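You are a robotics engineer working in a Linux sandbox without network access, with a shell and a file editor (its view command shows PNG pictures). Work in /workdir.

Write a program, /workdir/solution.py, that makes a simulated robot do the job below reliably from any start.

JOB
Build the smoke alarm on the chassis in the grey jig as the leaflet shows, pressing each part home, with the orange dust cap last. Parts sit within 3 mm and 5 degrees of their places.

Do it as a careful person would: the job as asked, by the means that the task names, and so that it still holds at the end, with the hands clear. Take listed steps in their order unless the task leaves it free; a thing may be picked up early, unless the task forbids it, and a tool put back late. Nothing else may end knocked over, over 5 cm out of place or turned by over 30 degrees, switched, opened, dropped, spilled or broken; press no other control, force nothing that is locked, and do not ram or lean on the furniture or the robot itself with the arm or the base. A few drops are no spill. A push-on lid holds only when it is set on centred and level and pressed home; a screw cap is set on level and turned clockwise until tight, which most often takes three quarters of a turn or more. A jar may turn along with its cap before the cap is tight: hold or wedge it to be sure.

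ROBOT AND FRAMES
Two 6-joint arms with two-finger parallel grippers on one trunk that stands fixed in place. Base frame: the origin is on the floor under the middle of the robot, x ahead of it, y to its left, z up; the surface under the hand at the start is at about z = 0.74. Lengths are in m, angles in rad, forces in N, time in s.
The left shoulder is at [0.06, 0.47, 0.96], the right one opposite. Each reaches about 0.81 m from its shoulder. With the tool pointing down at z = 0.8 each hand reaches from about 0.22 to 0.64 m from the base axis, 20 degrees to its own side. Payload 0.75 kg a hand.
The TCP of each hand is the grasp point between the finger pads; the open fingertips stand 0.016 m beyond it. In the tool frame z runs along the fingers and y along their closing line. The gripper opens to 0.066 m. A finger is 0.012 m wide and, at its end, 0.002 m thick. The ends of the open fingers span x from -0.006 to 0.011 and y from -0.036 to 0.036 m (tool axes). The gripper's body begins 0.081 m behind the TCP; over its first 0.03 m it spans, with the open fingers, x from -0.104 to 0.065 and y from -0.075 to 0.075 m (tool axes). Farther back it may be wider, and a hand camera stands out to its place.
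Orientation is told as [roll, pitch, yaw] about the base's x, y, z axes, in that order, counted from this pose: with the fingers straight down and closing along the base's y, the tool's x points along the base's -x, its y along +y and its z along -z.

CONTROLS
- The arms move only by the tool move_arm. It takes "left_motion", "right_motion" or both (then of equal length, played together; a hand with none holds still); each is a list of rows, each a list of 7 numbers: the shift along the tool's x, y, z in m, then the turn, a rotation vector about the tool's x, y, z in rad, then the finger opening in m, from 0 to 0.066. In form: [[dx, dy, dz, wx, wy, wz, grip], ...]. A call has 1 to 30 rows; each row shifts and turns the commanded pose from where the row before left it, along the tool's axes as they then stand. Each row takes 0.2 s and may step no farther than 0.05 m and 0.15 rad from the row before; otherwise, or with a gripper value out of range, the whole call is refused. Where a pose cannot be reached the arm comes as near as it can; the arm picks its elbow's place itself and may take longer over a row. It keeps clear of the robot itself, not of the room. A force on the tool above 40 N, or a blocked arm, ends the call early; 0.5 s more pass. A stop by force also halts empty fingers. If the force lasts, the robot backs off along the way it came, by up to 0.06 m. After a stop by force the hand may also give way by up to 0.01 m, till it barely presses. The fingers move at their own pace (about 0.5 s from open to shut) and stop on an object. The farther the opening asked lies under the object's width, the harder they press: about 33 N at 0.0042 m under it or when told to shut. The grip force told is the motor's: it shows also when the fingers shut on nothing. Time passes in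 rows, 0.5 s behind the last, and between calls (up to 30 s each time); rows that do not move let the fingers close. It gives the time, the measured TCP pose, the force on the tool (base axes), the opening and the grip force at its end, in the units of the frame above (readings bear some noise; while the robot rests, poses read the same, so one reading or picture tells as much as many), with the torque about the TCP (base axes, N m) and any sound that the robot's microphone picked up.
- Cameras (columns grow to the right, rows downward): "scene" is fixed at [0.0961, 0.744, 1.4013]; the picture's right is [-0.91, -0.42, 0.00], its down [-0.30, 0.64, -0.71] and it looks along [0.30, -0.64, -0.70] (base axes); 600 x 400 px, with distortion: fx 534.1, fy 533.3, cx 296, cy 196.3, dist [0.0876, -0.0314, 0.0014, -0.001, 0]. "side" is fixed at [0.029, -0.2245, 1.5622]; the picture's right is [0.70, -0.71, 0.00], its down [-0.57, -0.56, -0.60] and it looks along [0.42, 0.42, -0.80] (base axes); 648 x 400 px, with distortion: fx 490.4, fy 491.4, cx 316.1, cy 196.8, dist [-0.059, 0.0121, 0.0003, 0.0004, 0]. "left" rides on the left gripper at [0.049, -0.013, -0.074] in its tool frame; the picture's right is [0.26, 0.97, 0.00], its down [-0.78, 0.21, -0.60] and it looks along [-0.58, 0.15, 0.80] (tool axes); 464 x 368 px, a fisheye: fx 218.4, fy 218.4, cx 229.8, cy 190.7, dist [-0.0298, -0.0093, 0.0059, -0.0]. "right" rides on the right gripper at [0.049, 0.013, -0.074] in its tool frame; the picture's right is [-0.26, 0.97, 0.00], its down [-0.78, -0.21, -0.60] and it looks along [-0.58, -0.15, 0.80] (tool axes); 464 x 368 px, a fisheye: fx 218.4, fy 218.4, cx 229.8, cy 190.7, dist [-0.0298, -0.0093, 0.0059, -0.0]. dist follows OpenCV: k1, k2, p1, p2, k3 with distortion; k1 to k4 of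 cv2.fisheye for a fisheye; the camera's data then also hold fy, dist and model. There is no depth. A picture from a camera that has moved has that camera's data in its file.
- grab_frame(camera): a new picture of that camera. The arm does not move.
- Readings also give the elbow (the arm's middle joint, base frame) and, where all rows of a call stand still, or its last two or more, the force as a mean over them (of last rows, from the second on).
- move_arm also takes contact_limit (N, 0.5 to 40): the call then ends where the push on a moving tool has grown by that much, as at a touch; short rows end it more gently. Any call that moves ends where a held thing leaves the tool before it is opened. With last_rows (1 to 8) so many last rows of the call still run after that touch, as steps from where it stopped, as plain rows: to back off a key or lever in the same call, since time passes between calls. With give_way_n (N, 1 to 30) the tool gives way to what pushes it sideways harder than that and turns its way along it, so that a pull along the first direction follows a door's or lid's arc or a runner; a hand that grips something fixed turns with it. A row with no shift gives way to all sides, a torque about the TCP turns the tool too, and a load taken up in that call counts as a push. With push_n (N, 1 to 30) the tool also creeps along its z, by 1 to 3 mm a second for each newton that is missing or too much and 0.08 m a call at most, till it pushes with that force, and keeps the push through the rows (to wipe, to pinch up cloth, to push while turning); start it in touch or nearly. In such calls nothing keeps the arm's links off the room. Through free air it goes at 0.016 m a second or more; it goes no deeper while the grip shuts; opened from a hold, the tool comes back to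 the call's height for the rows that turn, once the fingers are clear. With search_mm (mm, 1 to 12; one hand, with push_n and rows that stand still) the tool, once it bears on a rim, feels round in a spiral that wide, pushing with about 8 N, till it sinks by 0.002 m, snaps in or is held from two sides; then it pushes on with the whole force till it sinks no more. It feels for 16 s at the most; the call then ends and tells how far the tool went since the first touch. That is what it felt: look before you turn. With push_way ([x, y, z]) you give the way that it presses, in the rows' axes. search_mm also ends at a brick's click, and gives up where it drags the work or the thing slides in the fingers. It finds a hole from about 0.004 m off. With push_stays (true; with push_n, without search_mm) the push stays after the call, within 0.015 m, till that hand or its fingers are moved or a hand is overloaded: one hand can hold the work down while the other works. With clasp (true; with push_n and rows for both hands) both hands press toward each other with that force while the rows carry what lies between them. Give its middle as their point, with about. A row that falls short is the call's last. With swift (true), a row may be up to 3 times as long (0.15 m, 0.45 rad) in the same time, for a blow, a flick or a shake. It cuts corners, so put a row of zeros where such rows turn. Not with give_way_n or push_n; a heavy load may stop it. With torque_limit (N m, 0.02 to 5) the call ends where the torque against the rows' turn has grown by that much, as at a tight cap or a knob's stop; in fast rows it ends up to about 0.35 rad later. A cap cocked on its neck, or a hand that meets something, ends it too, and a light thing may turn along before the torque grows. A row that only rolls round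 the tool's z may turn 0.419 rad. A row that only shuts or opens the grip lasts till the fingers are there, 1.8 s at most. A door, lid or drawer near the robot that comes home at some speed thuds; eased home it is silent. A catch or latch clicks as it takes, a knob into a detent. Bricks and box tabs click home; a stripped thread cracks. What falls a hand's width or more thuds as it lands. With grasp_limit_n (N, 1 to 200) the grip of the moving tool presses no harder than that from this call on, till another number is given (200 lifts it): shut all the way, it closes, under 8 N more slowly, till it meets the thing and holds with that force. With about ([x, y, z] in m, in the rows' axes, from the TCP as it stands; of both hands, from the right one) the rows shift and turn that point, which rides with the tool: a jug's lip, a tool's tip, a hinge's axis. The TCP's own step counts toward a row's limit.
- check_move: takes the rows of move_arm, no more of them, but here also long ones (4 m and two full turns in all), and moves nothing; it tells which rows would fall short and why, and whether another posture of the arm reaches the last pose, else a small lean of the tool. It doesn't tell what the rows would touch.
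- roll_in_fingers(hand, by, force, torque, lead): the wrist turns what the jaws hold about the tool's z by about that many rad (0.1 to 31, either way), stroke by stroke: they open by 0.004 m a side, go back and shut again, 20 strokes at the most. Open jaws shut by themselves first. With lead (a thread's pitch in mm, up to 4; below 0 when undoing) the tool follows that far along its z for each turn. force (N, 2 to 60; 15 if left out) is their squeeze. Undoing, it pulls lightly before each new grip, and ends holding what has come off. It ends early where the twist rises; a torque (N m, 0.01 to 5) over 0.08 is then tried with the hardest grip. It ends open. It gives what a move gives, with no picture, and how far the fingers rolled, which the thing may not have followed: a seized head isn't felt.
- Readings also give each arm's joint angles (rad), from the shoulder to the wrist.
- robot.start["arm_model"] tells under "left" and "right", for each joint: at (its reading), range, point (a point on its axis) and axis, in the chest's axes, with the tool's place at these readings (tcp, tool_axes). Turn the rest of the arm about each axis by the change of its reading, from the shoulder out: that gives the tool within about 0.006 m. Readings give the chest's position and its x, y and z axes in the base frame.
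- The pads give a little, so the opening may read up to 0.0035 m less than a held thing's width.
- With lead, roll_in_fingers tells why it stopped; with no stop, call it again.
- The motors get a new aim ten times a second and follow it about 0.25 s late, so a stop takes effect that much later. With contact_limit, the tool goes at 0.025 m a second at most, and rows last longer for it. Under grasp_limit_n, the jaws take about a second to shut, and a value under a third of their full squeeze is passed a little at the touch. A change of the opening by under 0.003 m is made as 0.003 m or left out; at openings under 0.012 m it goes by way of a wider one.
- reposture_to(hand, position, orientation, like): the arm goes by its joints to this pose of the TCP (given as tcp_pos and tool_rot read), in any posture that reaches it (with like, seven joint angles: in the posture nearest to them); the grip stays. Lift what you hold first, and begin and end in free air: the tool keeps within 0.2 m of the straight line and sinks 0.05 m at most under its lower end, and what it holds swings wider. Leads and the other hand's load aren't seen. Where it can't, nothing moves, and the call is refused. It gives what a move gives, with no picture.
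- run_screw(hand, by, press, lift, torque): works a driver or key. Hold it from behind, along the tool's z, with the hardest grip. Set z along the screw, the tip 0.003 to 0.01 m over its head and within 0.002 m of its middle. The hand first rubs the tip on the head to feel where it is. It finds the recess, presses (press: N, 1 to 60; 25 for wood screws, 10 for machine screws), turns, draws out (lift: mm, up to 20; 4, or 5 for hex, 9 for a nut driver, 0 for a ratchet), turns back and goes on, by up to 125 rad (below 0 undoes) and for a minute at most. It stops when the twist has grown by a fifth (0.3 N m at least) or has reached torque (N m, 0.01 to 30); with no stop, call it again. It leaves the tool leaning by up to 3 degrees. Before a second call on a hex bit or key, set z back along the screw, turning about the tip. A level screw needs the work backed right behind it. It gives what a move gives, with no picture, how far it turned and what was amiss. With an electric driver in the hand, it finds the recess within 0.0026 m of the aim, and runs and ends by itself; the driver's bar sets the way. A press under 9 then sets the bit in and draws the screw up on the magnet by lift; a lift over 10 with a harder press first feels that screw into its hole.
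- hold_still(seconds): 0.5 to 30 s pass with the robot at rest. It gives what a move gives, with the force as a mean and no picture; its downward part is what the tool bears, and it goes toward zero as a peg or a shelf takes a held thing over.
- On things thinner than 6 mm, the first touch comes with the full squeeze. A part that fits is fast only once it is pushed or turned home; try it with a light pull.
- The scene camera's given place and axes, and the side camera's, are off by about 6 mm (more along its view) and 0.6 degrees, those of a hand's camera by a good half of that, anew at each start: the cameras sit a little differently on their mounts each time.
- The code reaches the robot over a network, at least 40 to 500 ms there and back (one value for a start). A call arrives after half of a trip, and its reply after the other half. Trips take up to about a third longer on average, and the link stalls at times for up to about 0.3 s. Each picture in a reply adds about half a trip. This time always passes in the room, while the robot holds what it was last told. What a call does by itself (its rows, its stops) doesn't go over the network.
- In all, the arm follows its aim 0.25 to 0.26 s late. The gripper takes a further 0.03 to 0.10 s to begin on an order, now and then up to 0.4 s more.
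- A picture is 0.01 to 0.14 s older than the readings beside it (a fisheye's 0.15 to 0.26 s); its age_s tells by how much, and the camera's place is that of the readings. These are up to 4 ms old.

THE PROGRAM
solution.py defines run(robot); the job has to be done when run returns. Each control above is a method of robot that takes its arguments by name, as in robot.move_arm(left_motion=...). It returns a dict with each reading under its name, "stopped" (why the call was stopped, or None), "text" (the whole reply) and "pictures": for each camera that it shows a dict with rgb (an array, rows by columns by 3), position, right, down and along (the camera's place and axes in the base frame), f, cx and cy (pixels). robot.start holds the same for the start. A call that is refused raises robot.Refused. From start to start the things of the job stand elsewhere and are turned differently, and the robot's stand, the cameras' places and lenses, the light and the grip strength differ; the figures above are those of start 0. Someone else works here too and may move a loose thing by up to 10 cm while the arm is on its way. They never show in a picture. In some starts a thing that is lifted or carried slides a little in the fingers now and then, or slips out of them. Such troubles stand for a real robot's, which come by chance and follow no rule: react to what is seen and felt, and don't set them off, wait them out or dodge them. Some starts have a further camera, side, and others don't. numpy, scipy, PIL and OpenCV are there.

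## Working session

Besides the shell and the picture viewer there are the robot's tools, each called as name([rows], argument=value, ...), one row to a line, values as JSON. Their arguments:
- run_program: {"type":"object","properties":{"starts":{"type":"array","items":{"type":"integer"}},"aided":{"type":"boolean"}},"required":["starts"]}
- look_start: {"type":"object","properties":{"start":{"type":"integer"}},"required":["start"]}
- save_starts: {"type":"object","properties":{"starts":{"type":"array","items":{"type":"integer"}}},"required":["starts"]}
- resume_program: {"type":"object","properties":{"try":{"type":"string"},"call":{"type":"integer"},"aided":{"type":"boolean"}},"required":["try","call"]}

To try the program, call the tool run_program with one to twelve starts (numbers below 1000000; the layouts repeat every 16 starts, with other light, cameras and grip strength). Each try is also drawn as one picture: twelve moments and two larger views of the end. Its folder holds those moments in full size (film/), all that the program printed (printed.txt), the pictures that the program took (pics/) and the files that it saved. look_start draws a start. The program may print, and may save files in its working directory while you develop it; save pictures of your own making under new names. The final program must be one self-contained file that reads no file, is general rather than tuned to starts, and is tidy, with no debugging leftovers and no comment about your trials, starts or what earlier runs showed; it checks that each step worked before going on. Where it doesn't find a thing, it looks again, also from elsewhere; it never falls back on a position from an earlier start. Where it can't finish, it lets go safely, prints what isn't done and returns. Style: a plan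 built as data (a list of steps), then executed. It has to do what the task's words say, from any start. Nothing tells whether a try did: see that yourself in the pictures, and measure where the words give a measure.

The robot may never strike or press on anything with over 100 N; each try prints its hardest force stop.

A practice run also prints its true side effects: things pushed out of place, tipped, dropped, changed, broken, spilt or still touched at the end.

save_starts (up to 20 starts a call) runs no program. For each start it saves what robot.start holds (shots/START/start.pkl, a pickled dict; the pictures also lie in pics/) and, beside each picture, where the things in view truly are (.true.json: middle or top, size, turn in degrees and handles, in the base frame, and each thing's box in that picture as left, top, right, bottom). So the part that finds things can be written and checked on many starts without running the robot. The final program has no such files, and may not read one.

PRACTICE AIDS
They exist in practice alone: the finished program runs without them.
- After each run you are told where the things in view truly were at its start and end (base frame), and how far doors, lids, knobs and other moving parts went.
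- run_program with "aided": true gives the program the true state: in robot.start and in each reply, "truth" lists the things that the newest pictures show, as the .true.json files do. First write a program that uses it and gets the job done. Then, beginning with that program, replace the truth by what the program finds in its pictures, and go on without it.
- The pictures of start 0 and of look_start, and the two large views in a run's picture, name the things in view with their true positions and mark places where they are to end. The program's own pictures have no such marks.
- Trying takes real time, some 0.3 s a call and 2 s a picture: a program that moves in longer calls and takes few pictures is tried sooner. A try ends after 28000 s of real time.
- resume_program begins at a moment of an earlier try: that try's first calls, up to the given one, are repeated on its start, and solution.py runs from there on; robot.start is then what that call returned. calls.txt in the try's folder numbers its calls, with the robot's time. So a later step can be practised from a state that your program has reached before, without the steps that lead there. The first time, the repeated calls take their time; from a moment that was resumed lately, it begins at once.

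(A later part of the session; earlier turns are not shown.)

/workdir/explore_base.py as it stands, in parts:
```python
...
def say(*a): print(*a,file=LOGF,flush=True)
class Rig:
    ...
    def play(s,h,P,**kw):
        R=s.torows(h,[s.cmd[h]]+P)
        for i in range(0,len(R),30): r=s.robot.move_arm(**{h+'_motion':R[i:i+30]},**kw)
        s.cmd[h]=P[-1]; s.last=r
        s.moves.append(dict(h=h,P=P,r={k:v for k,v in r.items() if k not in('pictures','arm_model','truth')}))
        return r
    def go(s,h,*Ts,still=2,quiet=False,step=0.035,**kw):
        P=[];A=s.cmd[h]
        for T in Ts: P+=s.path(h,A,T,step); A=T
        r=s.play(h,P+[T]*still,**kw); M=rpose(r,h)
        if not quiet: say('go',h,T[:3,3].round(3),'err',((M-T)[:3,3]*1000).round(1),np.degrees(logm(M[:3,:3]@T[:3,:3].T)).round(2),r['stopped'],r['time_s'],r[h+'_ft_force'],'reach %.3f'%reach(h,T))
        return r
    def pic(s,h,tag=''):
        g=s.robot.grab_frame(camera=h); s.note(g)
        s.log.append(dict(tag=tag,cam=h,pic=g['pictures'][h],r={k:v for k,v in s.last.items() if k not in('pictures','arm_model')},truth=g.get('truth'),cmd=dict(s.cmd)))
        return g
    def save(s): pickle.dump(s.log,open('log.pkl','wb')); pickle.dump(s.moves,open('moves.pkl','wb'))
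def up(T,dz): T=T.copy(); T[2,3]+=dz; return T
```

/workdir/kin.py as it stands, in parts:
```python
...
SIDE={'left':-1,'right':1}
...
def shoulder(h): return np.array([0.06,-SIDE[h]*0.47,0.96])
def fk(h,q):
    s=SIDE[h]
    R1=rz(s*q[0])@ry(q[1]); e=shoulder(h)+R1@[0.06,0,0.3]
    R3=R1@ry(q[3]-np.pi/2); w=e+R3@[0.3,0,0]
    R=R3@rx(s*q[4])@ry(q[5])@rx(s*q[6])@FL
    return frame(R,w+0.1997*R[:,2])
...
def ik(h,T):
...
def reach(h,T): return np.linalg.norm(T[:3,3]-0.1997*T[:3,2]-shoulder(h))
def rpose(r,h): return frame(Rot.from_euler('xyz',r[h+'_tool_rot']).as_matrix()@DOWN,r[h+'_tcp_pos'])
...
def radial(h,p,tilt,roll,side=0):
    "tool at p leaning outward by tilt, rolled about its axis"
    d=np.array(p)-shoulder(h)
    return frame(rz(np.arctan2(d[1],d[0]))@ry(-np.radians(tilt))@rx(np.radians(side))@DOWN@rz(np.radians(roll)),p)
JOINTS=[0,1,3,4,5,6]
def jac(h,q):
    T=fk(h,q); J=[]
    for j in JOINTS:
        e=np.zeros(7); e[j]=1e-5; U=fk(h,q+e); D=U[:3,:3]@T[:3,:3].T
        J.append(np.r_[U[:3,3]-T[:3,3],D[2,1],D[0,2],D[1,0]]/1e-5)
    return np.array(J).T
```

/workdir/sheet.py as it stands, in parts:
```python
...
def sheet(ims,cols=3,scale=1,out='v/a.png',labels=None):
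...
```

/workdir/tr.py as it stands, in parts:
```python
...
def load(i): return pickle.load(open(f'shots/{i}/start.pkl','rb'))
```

```bash
cd /workdir; cat > ex4.py <<'E'
def run(robot):
    np.set_printoptions(precision=1,suppress=True,linewidth=170)
    g=Rig(robot)
    home={h:radial(h,[0.27,-SIDE[h]*0.3,1.0],0,0) for h in SIDE}
    for h in SIDE: g.go(h,home[h])
    g.pic('scene'); c=np.array(g.truth['alarm chassis']['centre'])
    h=min(SIDE,key=lambda k:np.linalg.norm(c-shoulder(k)))
    def J(v): o=np.zeros(7); o[JOINTS]=np.array(v)*1e-3; return o
    def err(r,q): return (ik(h,rpose(r,h))-q)[JOINTS]*1000
    for tilt,roll in ((20,0),(40,150)):
        P=radial(h,c+[0,0,0.06],tilt,roll); g.go(h,up(P,.05),P); q=ik(h,P); say('POSE',tilt,roll,q.round(2),reach(h,P))
        for s in (1,-1,1,-1):
            v=J(s*np.array([30,-30,30,40,-40,40]))
            r=g.play(h,[fk(h,q+v*u) for u in (.5,1,1,.6,.3,0)]); e=err(r,q)
            tau=jac(h,q).T@np.r_[r[h+'_ft_force'],r[h+'_wrist_torque']]
            g.pic(h,'alarm chassis'); r=g.play(h,[P]); say('lag',s,e,'tau*10',tau*10,'later',err(r,q))
        b=np.array([7,-14,16,12,-14,10])
        for name,amps,rep in (('A',[1.6,1.3,1.1,.95,.8,.65,.5,.3],1),('B',[1.6,1.3,1.1,.95,.8,.65,.5,.3],2),('C',[3,2.6,2.3,2,1.8,1.6,1.4,1.2,1,.8,.6],1),('D',[2,1.8,1.6,1.4,1.2,1.1,1,.9,.8,.7,.6,.5,.4],2)):
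            for s in (1,-1,1,-1):
                v=J(s*np.array([30,-30,30,40,-40,40]))
                g.play(h,[fk(h,q+v*u) for u in (.5,1,1,.6,.3,0)])
                r=g.play(h,[fk(h,q+J(b*a*(-1)**k)) for k,a in enumerate(amps) for _ in range(rep)]+[P])
                say('degauss',name,s,err(r,q),(rpose(r,h)-P)[:3,3]*1000,r['time_s'])
    for k in SIDE:
        g.go(k,up(g.cmd[k],.04),home[k])
    for k in SIDE:
        P=radial(k,[0.36,-SIDE[k]*0.12,0.86],0,SIDE[k]*60); g.go(k,P)
        for w in (0.066,0.05,0.035,0.02,0.008,0.0,0.066):
            g.grip[k]=w; r=g.play(k,[P]*3); g.pic(k,'fingers'); say(k,w,r[k+'_finger_gap'],r[k+'_finger_force'],r['time_s'])
        g.go(k,home[k])
    g.save()
E
cat kin.py explore_base.py ex4.py > solution.py
```

```text
(no output)
```

run_program(starts=[13,9], aided=true)

```text
start 13: the program ran to its end; ended at 265 s after 127 calls; force stops 0; side effects: none; picture: runs/007_start13/film.png
truly, at the start (base frame, m): insect screen middle [0.411, 0.015, 0.755], turned 156.0 degrees; test plunger middle [0.436, 0.225, 0.756], turned 157.0 degrees; red light pipe middle [0.41, -0.046, 0.761], turned 90.0 degrees; small circuit board middle [0.342, 0.131, 0.747], turned 173.0 degrees; blue light emitter middle [0.419, 0.302, 0.744], turned -99.0 degrees; yellow light sensor middle [0.419, 0.124, 0.744], turned -101.0 degrees; lithium cell middle [0.281, -0.04, 0.748], turned 41.0 degrees; brass horn middle [0.434, -0.104, 0.747], turned 82.0 degrees; smoke chamber middle [0.603, -0.074, 0.753], turned 162.0 degrees; alarm cover middle [0.528, 0.314, 0.764], turned 147.0 degrees; orange dust cap middle [0.364, 0.375, 0.75], turned 103.0 degrees; pink board rest middle [0.325, 0.27, 0.747],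 turned -90.0 degrees; pink parts holder middle [0.44, -0.015, 0.747], turned -90.0 degrees; alarm chassis middle [0.52, 0.14, 0.758], turned -90.0 degrees; red tape gun middle [0.473, 0.512, 0.769], turned 5.0 degrees; alarm leaflet middle [0.766, 0.194, 0.873], turned -90.0 degrees
truly, at the end (base frame, m): insect screen middle [0.411, 0.015, 0.755], turned 156.0 degrees; test plunger middle [0.436, 0.225, 0.756], turned 157.0 degrees; red light pipe middle [0.41, -0.046, 0.761], turned 90.0 degrees; small circuit board middle [0.342, 0.131, 0.747], turned 173.0 degrees; blue light emitter middle [0.419, 0.302, 0.744], turned -99.0 degrees; yellow light sensor middle [0.419, 0.124, 0.744], turned -101.0 degrees; lithium cell middle [0.281, -0.04, 0.748], turned 41.0 degrees; brass horn middle [0.434, -0.104, 0.747], turned 82.0 degrees; smoke chamber middle [0.603, -0.074, 0.753], turned 162.0 degrees; alarm cover middle [0.528, 0.314, 0.764], turned 147.0 degrees; orange dust cap middle [0.364, 0.375, 0.75], turned 103.0 degrees; pink board rest middle [0.325, 0.27, 0.747], turned -90.0 degrees; main circuit board middle [0.465, -0.415, 0.769], turned -90.0 degrees; dark board rest middle [0.465, -0.415, 0.747], turned -90.0 degrees; alarm chassis middle [0.52, 0.14, 0.758], turned -90.0 degrees; standby battery middle [0.575, -0.37, 0.771], turned -88.0 degrees

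start 9: the program ran to its end; ended at 258 s after 127 calls; force stops 0; side effects: none; picture: runs/007_start9/film.png
truly, at the start (base frame, m): insect screen middle [0.358, -0.296, 0.752], turned 130.0 degrees; test plunger middle [0.426, 0.066, 0.756], turned -115.0 degrees; red light pipe middle [0.41, -0.246, 0.761], turned 90.0 degrees; small circuit board middle [0.346, -0.025, 0.747], turned 162.0 degrees; blue light emitter middle [0.372, -0.126, 0.744], turned 142.0 degrees; yellow light sensor middle [0.429, -0.307, 0.744], turned -55.0 degrees; lithium cell middle [0.685, -0.217, 0.748], turned 77.0 degrees; brass horn middle [0.329, -0.19, 0.753], turned 12.0 degrees; smoke chamber middle [0.288, -0.134, 0.753], turned 174.0 degrees; alarm cover middle [0.522, 0.134, 0.764], turned 64.0 degrees; orange dust cap middle [0.338, 0.19, 0.75], turned -178.0 degrees; pink parts holder middle [0.44, -0.215, 0.747], turned -90.0 degrees; pink board rest middle [0.325, 0.07, 0.747], turned -90.0 degrees; alarm chassis middle [0.52, -0.06, 0.758], turned -90.0 degrees; main circuit board middle [0.465, -0.615, 0.769], turned -90.0 degrees; dark board rest middle [0.465, -0.615, 0.747], turned -90.0 degrees
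truly, at the end (base frame, m): insect screen middle [0.358, -0.296, 0.752], turned 130.0 degrees; test plunger middle [0.426, 0.066, 0.756], turned -115.0 degrees; red light pipe middle [0.41, -0.246, 0.761], turned 90.0 degrees; small circuit board middle [0.346, -0.025, 0.747], turned 162.0 degrees; blue light emitter middle [0.372, -0.126, 0.744], turned 142.0 degrees; yellow light sensor middle [0.429, -0.307, 0.744], turned -55.0 degrees; lithium cell middle [0.685, -0.217, 0.748], turned 77.0 degrees; brass horn middle [0.329, -0.19, 0.753], turned 12.0 degrees; smoke chamber middle [0.288, -0.134, 0.753], turned 174.0 degrees; alarm cover middle [0.522, 0.134, 0.764], turned 64.0 degrees; orange dust cap middle [0.338, 0.19, 0.75], turned -178.0 degrees; pink parts holder middle [0.44, -0.215, 0.747], turned -90.0 degrees; red tape gun middle [0.474, 0.312, 0.769], turned 5.0 degrees; pink board rest middle [0.325, 0.07, 0.747], turned -90.0 degrees; brown shipping carton right bottom flap middle [0.338, 0.54, 0.745], turned to -0.0 degrees (shut 90.0, open 0.0); brown shipping carton back bottom flap middle [0.334, 0.575, 0.752], turned to 0.0 degrees (shut 90.0, open 0.0)
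truly, parts that move: brown shipping carton right bottom flap turns from 90 (shut) to 0 (open) degrees: -0 at the start, -0 to -0 on the way, -0 at the end; brown shipping carton back bottom flap turns from 90 (shut) to 0 (open) degrees: 0 at the start, 0 to 0 on the way, 0 at the end
```

```bash
cd /workdir; grep -v '^go' runs/007_start13/trace.txt; grep -v '^go' runs/007_start9/trace.txt | head -30
```

```text
POSE 20 0 [ 0.6  0.7  0.   1.4 -0.   0.7 -0. ] 0.499915018232414
lag 1 [ 5.3 -1.1  3.3  0.7  4.9  6.6] tau*10 [ 3.   8.  26.9  1.5 15.5  0.6] later [ 5.  -0.1  0.9  0.9  8.3  3.4]
lag -1 [ -4.5  25.5 -11.1   1.4   9.7 -12.6] tau*10 [ -2.    4.6 -20.1  -1.8 -14.5  -1.1] later [ -4.   25.2 -11.1   0.2   9.9  -6.5]
lag 1 [ 5.6  0.6 -1.1 -1.   7.5  8.2] tau*10 [ 6.9  6.2 25.   2.8 15.1  1.1] later [ 4.9  0.1  0.4 -0.7  4.5  7.3]
lag -1 [ -2.3  28.  -21.1  -2.7  17.1  -7.5] tau*10 [ -0.1   3.3 -20.   -0.9 -13.7  -1. ] later [ -2.2  27.6 -20.7  -2.8  17.1  -7.3]
degauss A 1 [ 3.1  3.2 -2.7 -4.8  4.6  1.2] [-1.  -0.7 -1.2] 24.6
degauss A -1 [ 1.2 13.6 -2.9 -2.3  8.4  0.3] [-2.3  1.2 -7.3] 28.9
degauss A 1 [ 2.6  4.4 -4.5 -1.4  3.2 -1.9] [-0.5 -1.2 -1.2] 33.1
degauss A -1 [ 0.7 12.1 -8.3 -2.6  5.2 -1.8] [ 0.  -0.1 -4.5] 37.4
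degauss B 1 [-0.6  9.5 -3.7  0.7  8.3 -1.8] [-1.2  1.2 -4.7] 43.3
degauss B -1 [  0.2  12.5 -13.   -5.3  16.6  -0.2] [-0.1  0.8 -3.9] 49.2
degauss B 1 [ 2.4  8.4  0.6 -2.9  7.1  1.9] [-2.8  0.8 -5.4] 55.4
degauss B -1 [ 1.3 15.8 -7.  -5.4 13.3  2.7] [-2.   1.4 -7.5] 61.3
degauss C 1 [ 1.   9.7 -6.4 -5.3  7.8 -0.4] [-0.5  0.5 -3.9] 66.2
degauss C -1 [4.  3.1 1.2 4.  9.8 3.9] [-3.8 -0.7 -2.8] 71.1
degauss C 1 [-0.2 15.3 -2.7 -4.2  3.4 -3.4] [-1.2  1.7 -8. ] 76.0
degauss C -1 [ 3.   7.7 -4.4 -4.2  6.7  2.5] [-1.4 -0.4 -3.4] 80.9
degauss D 1 [-1.2  8.9 -1.5  4.1  3.6 -4.9] [-1.1  1.  -4.8] 88.8
degauss D -1 [  2.3  13.3 -11.    3.8  11.8   1.5] [-1.4 -1.2 -4.7] 96.9
degauss D 1 [ 1.3  6.1 -2.8  1.2  8.8  2.4] [-1.8  0.2 -3.1] 104.8
degauss D -1 [-0.1 11.2 -3.8 -1.1  8.6  3. ] [-1.5  1.3 -5.7] 112.7
POSE 40 150 [ 0.6  0.6  0.   1.7 -0.   0.1 -2.6] 0.43790016438967794
lag 1 [  4.3  -6.1  10.8 -14.1   1.2   9.8] tau*10 [-7.2  3.  18.7 -0.4  7.6 -0.1] later [ 3.2 -5.5  9.3  1.7  2.2 -8.3]
lag -1 [ -2.9  22.8 -16.5 -14.1  17.4  17.6] tau*10 [  5.6  12.1 -11.8   0.7  -5.3   0.4] later [ -2.7  22.7 -16.  -13.5  16.5  17.9]
lag 1 [  4.1  -5.6   4.4  26.8  10.2 -30.6] tau*10 [-2.   2.7 18.8 -0.2  7.8 -0.2] later [  4.2  -5.7   4.1  21.   10.  -27.8]
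lag -1 [ -2.9  21.8 -11.9  -3.2  12.5  -3.2] tau*10 [ -5.4  10.4 -13.5  -1.3  -5.7  -1. ] later [ -2.8  21.4 -11.5  -3.8  12.5  -2.5]
degauss A 1 [  3.3   2.1  -2.4  10.4  11.8 -11.8] [-2.3 -1.  -1.9] 134.4
degauss A -1 [  3.4   8.5   1.3   2.6  17.  -11.6] [-4.7  0.9 -7.4] 138.7
degauss A 1 [ 1.8  2.   1.5  8.4  8.1 -9.4] [-2.4  0.2 -2.7] 143.0
degauss A -1 [  1.6   8.6  -0.7 -14.5  12.8  11. ] [-2.7  1.3 -6.2] 147.5
degauss B 1 [ 2.3  6.6  3.2  4.8  8.3 -5.9] [-3.6  0.8 -5.9] 153.4
degauss B -1 [  1.5   5.    5.3 -11.4   6.9  14.9] [-3.3  1.7 -5.5] 159.5
degauss B 1 [  4.2   3.3   9.9 -49.5   8.9  43.2] [-5.   2.3 -6.4] 165.4
degauss B -1 [ 3.3  5.4  6.6 -1.7 10.3 -1.9] [-4.9  1.3 -6.6] 171.3
degauss C 1 [ 2.4 -1.1  6.6  6.6  4.9 -2.2] [-3.3  0.5 -2.3] 176.2
degauss C -1 [  7.7  -2.    9.7  20.6   3.1 -16.3] [-5.8 -1.8 -2.6] 181.1
degauss C 1 [  4.1  -4.    9.  -46.7   5.1  46.9] [-3.4  1.1 -1.5] 186.1
degauss C -1 [  4.8   3.6   8.7 -38.6   2.9  37.2] [-4.3  1.  -5.4] 191.0
degauss D 1 [  7.    3.3  11.1 -21.3   4.7  22. ] [-6.2  0.3 -6.3] 198.9
degauss D -1 [  5.    4.8   8.9 -26.8   8.1  28.2] [-5.4  1.3 -6.8] 206.8
degauss D 1 [  3.4   5.    9.1 -13.8   5.1  13.3] [-4.8  1.5 -6.6] 214.8
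degauss D -1 [ 3.1  4.6  9.8  4.6  6.3 -5.9] [-5.3  1.5 -6.8] 222.7
left 0.066 0.066 0.0 234.4
left 0.05 0.05 0.1 236.0
left 0.035 0.035 0.0 237.7
left 0.02 0.02 0.0 239.1
left 0.008 0.008 0.1 240.8
left 0.0 0.0 25.2 242.4
left 0.066 0.066 0.1 244.3
right 0.066 0.066 0.0 251.5
right 0.05 0.05 0.1 252.9
right 0.035 0.035 0.0 254.6
right 0.02 0.02 0.1 256.4
right 0.008 0.008 0.2 258.1
right 0.0 0.0 25.5 259.8
right 0.066 0.066 0.0 261.6
POSE 20 0 [ 0.7  0.9  0.   1.1  0.   0.9 -0. ] 0.5497956058103328
lag 1 [ 4.  -2.8  6.9 -1.8  2.9  4.9] tau*10 [ 1.5  5.4 17.7  1.2 12.4  0.6] later [ 3.4 -2.4  6.3 -0.6  3.3  1.7]
lag -1 [ -2.9  31.8 -13.3 -10.6   9.5   1.2] tau*10 [ -1.7  -1.3 -23.9  -1.4 -18.4  -1. ] later [ -2.9  30.5 -10.8 -10.2   6.4   0. ]
lag 1 [ 3.7  6.  -8.   3.2  9.1  2.4] tau*10 [ 2.6  3.1 16.3  1.6 11.8  0.8] later [ 3.4  6.  -8.1  3.3  9.1  2. ]
lag -1 [-5.6 29.5 -9.7 -5.6  6.2 -4.5] tau*10 [ -1.3   0.6 -23.1  -1.6 -18.7  -1.1] later [-5.4 29.2 -9.1 -5.6  5.9 -4.4]
degauss A 1 [ 2.2  8.8 -5.5 -2.7 13.8  1.9] [-2.3 -0.8 -4.4] 24.0
degauss A -1 [ 1.7 17.5 -4.4 -2.4 12.9  1.2] [ -3.2  -2.  -10.1] 28.3
degauss A 1 [ 1.3  7.7 -7.2 -0.1 11.6  0.4] [-1.4 -0.2 -3. ] 32.5
degauss A -1 [ 1.7 16.5 -5.1 -4.2  4.7  3.4] [-1.6 -0.9 -8.7] 36.7
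degauss B 1 [-1.8 14.4 -0.6 -3.6 10.3 -1.3] [-1.8 -3.8 -9.3] 42.5
degauss B -1 [ 2.5 15.  -4.5 -3.7  3.6  4.7] [-1.8 -0.3 -7.9] 48.5
degauss B 1 [ 0.1 13.3 -7.6 -0.  11.4  0.1] [-1.4 -1.2 -6.3] 54.4
degauss B -1 [-0.1 19.3 -1.3 -2.6  1.   1.6] [ -1.7  -2.1 -11.5] 60.2
degauss C 1 [-0.7 11.7  3.1  2.9  2.3  0.3] [-2.3 -2.  -8.4] 65.0
degauss C -1 [-2.4  8.2  5.4  0.2  5.4 -0.5] [-1.9 -3.6 -7.3] 69.8
degauss C 1 [-0.6 14.1  4.2 -4.1  2.7  0.2] [ -2.2  -3.3 -10.3] 74.5
degauss C -1 [ 2.5  5.   5.2  1.1 -0.2  2.6] [-2.8 -0.2 -4.9] 79.3
degauss D 1 [-1.3 14.4 -0.1 -2.   7.8  0.1] [-1.9 -3.2 -9.3] 87.1
degauss D -1 [-0.1 12.1  0.8  5.7  6.2 -1.9] [-2.9 -1.5 -8.1] 94.9
degauss D 1 [-1.2 12.8  1.  -1.3  9.3 -2.2] [-2.3 -3.3 -8.8] 102.7
degauss D -1 [-2.4 11.9  2.6  5.4  4.6 -1. ] [-2.1 -2.7 -8.5] 110.5
POSE 40 150 [0.7 0.7 0.  1.5 0.  0.2 2.6] 0.48795686521476317
lag 1 [  2.6  -0.2  10.2  10.8   2.6 -11.9] tau*10 [-0.6 -4.8 13.2 -0.1  6.7 -0. ] later [  2.6   0.2   9.1   8.8   4.2 -10.2]
lag -1 [ -5.3  25.1  -2.2 -10.    6.4   5.1] tau*10 [ -0.4  12.8 -12.1  -0.6  -6.7  -0.6] later [ -5.   24.   -2.1 -10.7   7.4   5.9]
lag 1 [  1.   -2.9  12.9  23.4   2.8 -16.9] tau*10 [ 7.2 -5.6 14.8  1.6  7.4  0.9] later [ 1.7 -2.8 13.  14.8  1.7 -7.9]
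lag -1 [ -7.5  25.   -2.6   8.1   6.2 -14.2] tau*10 [ -2.2  10.2 -10.5  -0.7  -5.7  -0.6] later [-6.9 24.7 -1.9  1.3  5.1 -4.4]
degauss A 1 [-1.5  4.3  5.6  4.9  7.6 -1.9] [-2.3 -2.9 -5.7] 131.1
degauss A -1 [ 0.3 13.7  4.3 -7.2  4.7  0.8] [ -3.   -2.9 -10.6] 135.3
degauss A 1 [  2.3   5.2   6.5  13.    4.1 -13.5] [-4.  -0.8 -6.1] 139.5
degauss A -1 [-0.6 14.1  3.6 -2.9  2.6  3.3] [ -2.4  -2.8 -10.3] 143.8
```

```bash
cd /workdir; python3 - <<'E'
from show import *
L=pickle.load(open('runs/007_start13/log.pkl','rb'))
F=[l for l in L if l['tag']=='fingers']
g=lambda a:(255*(a/190.).clip(0,1)**0.55).astype(np.uint8)
sheet([g(F[i]['pic']['rgb'][90:,:,::-1]) for i in (0,2,5,9)],2,2)
E
```

```text
(no output)
```

View /workdir/v/a.png

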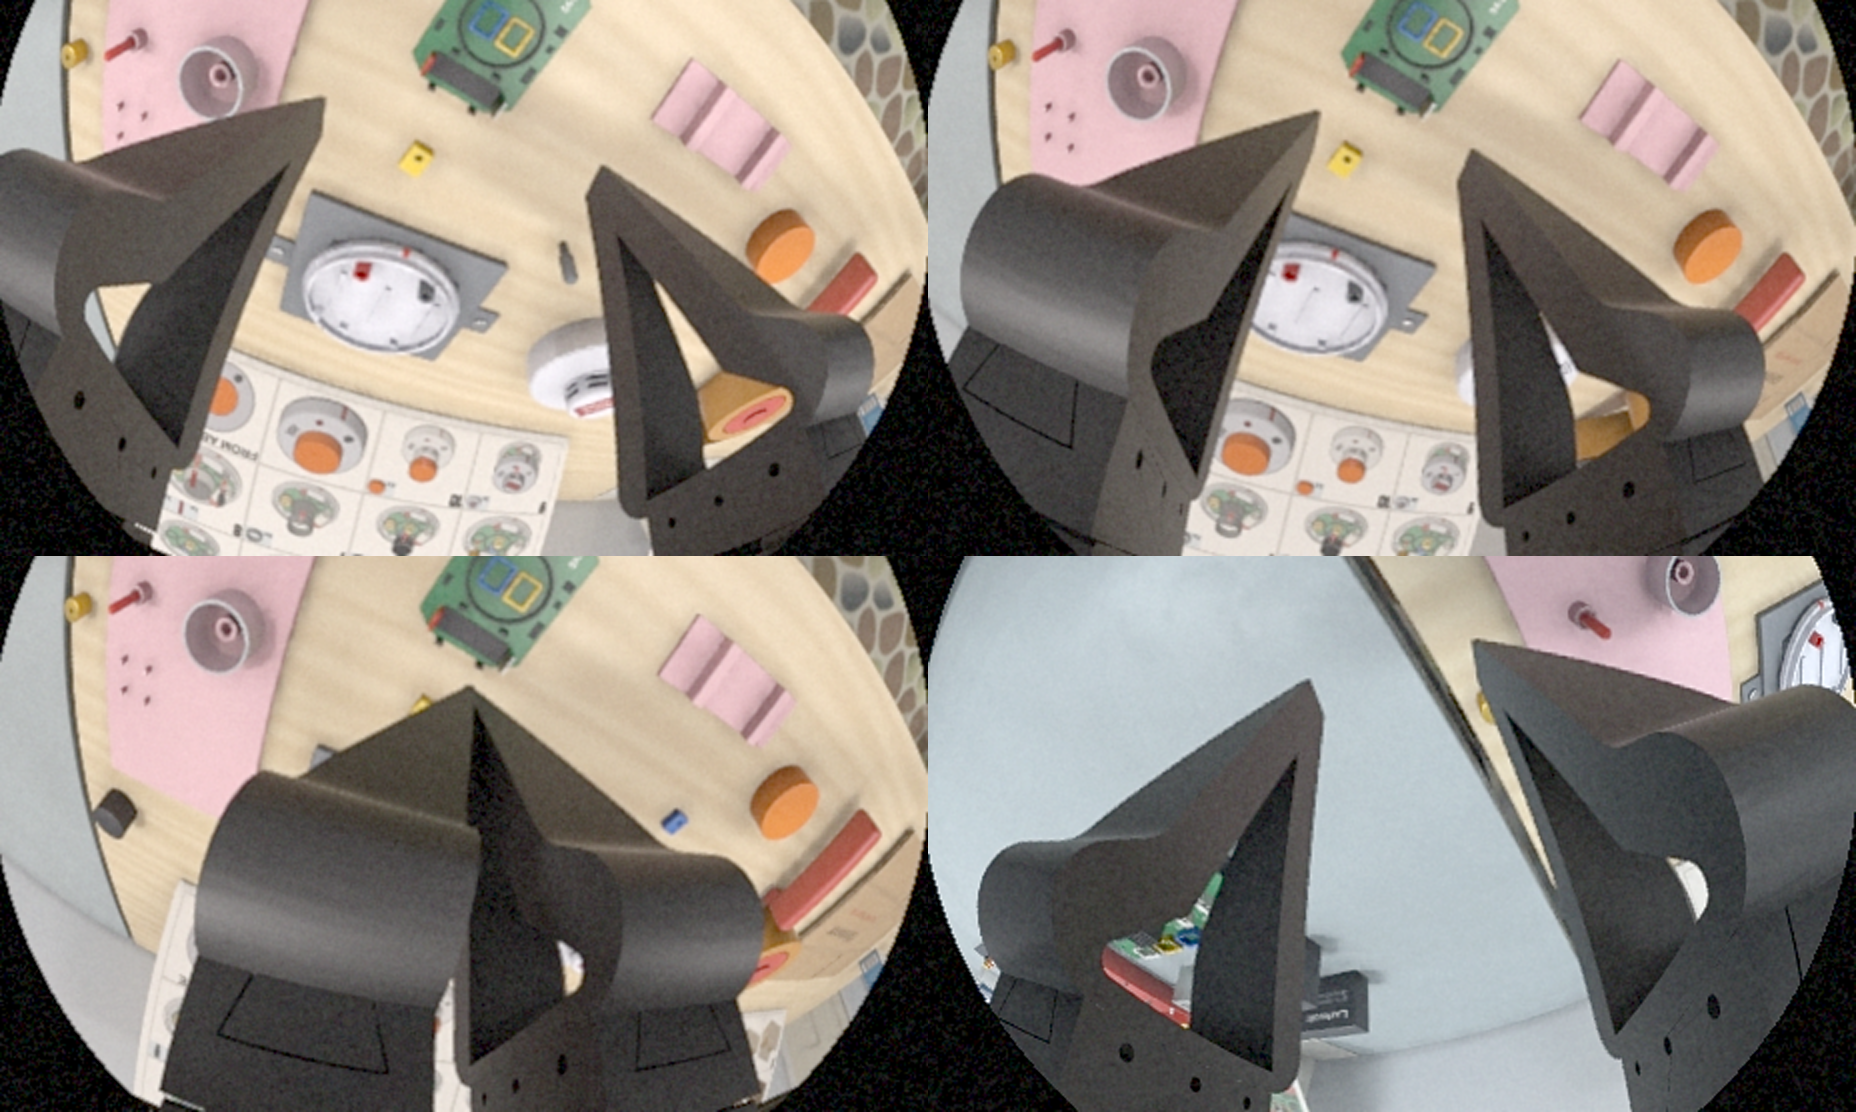

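```bash
cd /workdir && ls -la && cat kin.py && cat explore_base.py
```

```text
total 520
drwxr-xr-x  8 agent agent   4096 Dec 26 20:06 .
drwxr-xr-x 22 root  root    4096 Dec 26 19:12 ..
-rw-r--r--  1 agent agent   1439 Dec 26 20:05 cal.py
-rw-r--r--  1 agent agent   1742 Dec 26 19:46 cam.py
-rw-r--r--  1 agent agent   1478 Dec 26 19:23 ex1.py
-rw-r--r--  1 agent agent    947 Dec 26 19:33 ex2.py
-rw-r--r--  1 agent agent   1753 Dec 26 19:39 ex3.py
-rw-r--r--  1 agent agent   1903 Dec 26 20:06 ex4.py
-rw-r--r--  1 agent agent   2345 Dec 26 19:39 explore_base.py
-rw-r--r--  1 agent agent   3890 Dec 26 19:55 geo.py
-rw-r--r--  1 agent agent   2277 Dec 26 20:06 kin.py
-rw-r--r--  1 agent agent   3679 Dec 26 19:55 models0.py
-rw-r--r--  1 agent agent    522 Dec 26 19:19 mont.py
-rw-r--r--  1 agent agent    490 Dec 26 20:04 o1.txt
-rw-r--r--  1 agent agent    515 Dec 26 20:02 o2.txt
-rw-r--r--  1 agent agent 385915 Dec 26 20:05 obs.pkl
-rw-r--r--  1 agent agent    965 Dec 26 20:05 obs.py
-rw-r--r--  1 agent agent    747 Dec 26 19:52 par_board.json
-rw-r--r--  1 agent agent    553 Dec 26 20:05 par_chassis.json
-rw-r--r--  1 agent agent    448 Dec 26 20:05 par_cover.json
drwxr-xr-x  2 agent agent   4096 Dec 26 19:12 pics
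-rw-r--r--  1 agent agent  11499 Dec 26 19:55 ren.py
drwxr-xr-x 14 agent agent   4096 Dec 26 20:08 runs
-rw-r--r--  1 agent agent    748 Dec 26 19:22 sheet.py
drwxr-xr-x 18 agent agent   4096 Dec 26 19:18 shots
-rw-r--r--  1 agent agent   1358 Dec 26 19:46 show.py
-rw-r--r--  1 agent agent   6525 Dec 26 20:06 solution.py
drwxr-xr-x  2 agent agent   4096 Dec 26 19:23 src
drwxr-xr-x  3 agent agent   4096 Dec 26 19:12 start0
-rw-r--r--  1 agent agent    832 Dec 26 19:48 t1.py
-rw-r--r--  1 agent agent    353 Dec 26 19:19 tr.py
drwxr-xr-x  2 agent agent   4096 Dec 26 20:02 v
import numpy as np, cv2
from scipy.spatial.transform import Rotation as Rot
DOWN=np.diag([-1.,1,-1])
SIDE={'left':-1,'right':1}
def rx(a): c,s=np.cos(a),np.sin(a); return np.array([[1,0,0],[0,c,-s],[0,s,c]])
def ry(a): c,s=np.cos(a),np.sin(a); return np.array([[c,0,s],[0,1,0],[-s,0,c]])
def rz(a): c,s=np.cos(a),np.sin(a); return np.array([[c,-s,0],[s,c,0],[0,0,1]])
def expm(v): return cv2.Rodrigues(np.asarray(v,float))[0]
def logm(R): return Rot.from_matrix(R).as_rotvec()
def frame(R=np.eye(3),p=(0,0,0)):
    T=np.eye(4);T[:3,:3]=R;T[:3,3]=p;return T
def inv(T): return frame(T[:3,:3].T,-T[:3,:3].T@T[:3,3])
FL=np.array([[0,0,1.],[0,1,0],[-1,0,0]])
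def shoulder(h): return np.array([0.06,-SIDE[h]*0.47,0.96])
def fk(h,q):
    s=SIDE[h]
    R1=rz(s*q[0])@ry(q[1]); e=shoulder(h)+R1@[0.06,0,0.3]
    R3=R1@ry(q[3]-np.pi/2); w=e+R3@[0.3,0,0]
    R=R3@rx(s*q[4])@ry(q[5])@rx(s*q[6])@FL
    return frame(R,w+0.1997*R[:,2])
L1=np.hypot(.06,.3);A1=np.arctan2(.06,.3)
def ik(h,T):
    s=SIDE[h]; w=T[:3,3]-0.1997*T[:3,2]-shoulder(h)
    d=np.linalg.norm(w)
    if d>L1+0.3-1e-4 or d<0.1: return None
    a0=np.arctan2(w[1],w[0])
    el=np.arctan2(w[2],np.hypot(w[0],w[1]))
    al=np.arccos((L1**2+d*d-.09)/(2*L1*d)); ga=np.arccos((L1**2+.09-d*d)/(2*L1*.3))
    q1=np.pi/2-el-al-A1; q3=np.pi-ga+A1
    M=(rz(a0)@ry(q1+q3-np.pi/2)).T@T[:3,:3]@FL.T
    q5=np.arccos(np.clip(M[0,0],-1,1)); q4=np.arctan2(M[1,0],-M[2,0]); q6=np.arctan2(M[0,1],M[0,2])
    return np.array([s*a0,q1,0,q3,s*q4,q5,s*q6])
def reach(h,T): return np.linalg.norm(T[:3,3]-0.1997*T[:3,2]-shoulder(h))
def rpose(r,h): return frame(Rot.from_euler('xyz',r[h+'_tool_rot']).as_matrix()@DOWN,r[h+'_tcp_pos'])
def campose(p): 
    R=np.array([p['right'],p['down'],p['along']]).T; u,_,v=np.linalg.svd(R)
    return frame(u@v,p['position'])
def radial(h,p,tilt,roll,side=0):
    "tool at p leaning outward by tilt, rolled about its axis"
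    d=np.array(p)-shoulder(h)
    return frame(rz(np.arctan2(d[1],d[0]))@ry(-np.radians(tilt))@rx(np.radians(side))@DOWN@rz(np.radians(roll)),p)
JOINTS=[0,1,3,4,5,6]
def jac(h,q):
    T=fk(h,q); J=[]
    for j in JOINTS:
        e=np.zeros(7); e[j]=1e-5; U=fk(h,q+e); D=U[:3,:3]@T[:3,:3].T
        J.append(np.r_[U[:3,3]-T[:3,3],D[2,1],D[0,2],D[1,0]]/1e-5)
    return np.array(J).T
import pickle,time,sys
LOGF=open('trace.txt','w')
def say(*a): print(*a,file=LOGF,flush=True)
class Rig:
    def __init__(s,robot):
        s.robot=robot; s.last=robot.start; s.cmd={h:rpose(robot.start,h) for h in SIDE}; s.grip={h:0.066 for h in SIDE}; s.log=[]; s.moves=[]
        s.truth={}; s.note(robot.start)
    def note(s,r):
        for t in r.get('truth',[]): s.truth[t['name']]=t
    def torows(s,h,P):
        D=[inv(a)@b for a,b in zip(P,P[1:])]
        return [[*map(float,d[:3,3]),*map(float,logm(d[:3,:3])),s.grip[h]] for d in D]
    def path(s,h,A,T,step=0.035):
        qa,qb=ik(h,A),ik(h,T)
        assert qb is not None,'unreachable'
        far=np.abs(qa-qb).max()>0.3
        rv=logm(A[:3,:3].T@T[:3,:3])
        n=int(max(np.linalg.norm(T[:3,3]-A[:3,3])/step,np.abs(qa-qb).max()/0.13 if far else np.linalg.norm(rv)/0.1))+1
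        while True:
            P=[A]
            for i in range(1,n+1):
                u=i/n; p=A[:3,3]*(1-u)+T[:3,3]*u
                P.append(fk(h,qa*(1-u)+qb*u) if far else frame(A[:3,:3]@expm(rv*u),p))
            a=np.array(s.torows(h,P))
            if np.linalg.norm(a[:,:3],axis=1).max()<0.048 and np.linalg.norm(a[:,3:6],axis=1).max()<0.145: return P[1:]
            n+=2
    def play(s,h,P,**kw):
        R=s.torows(h,[s.cmd[h]]+P)
        for i in range(0,len(R),30): r=s.robot.move_arm(**{h+'_motion':R[i:i+30]},**kw)
        s.cmd[h]=P[-1]; s.last=r
        s.moves.append(dict(h=h,P=P,r={k:v for k,v in r.items() if k not in('pictures','arm_model','truth')}))
        return r
    def go(s,h,*Ts,still=2,quiet=False,step=0.035,**kw):
        P=[];A=s.cmd[h]
        for T in Ts: P+=s.path(h,A,T,step); A=T
        r=s.play(h,P+[T]*still,**kw); M=rpose(r,h)
        if not quiet: say('go',h,T[:3,3].round(3),'err',((M-T)[:3,3]*1000).round(1),np.degrees(logm(M[:3,:3]@T[:3,:3].T)).round(2),r['stopped'],r['time_s'],r[h+'_ft_force'],'reach %.3f'%reach(h,T))
        return r
    def pic(s,h,tag=''):
        g=s.robot.grab_frame(camera=h); s.note(g)
        s.log.append(dict(tag=tag,cam=h,pic=g['pictures'][h],r={k:v for k,v in s.last.items() if k not in('pictures','arm_model')},truth=g.get('truth'),cmd=dict(s.cmd)))
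        return g
    def save(s): pickle.dump(s.log,open('log.pkl','wb')); pickle.dump(s.moves,open('moves.pkl','wb'))
def up(T,dz): T=T.copy(); T[2,3]+=dz; return T
```

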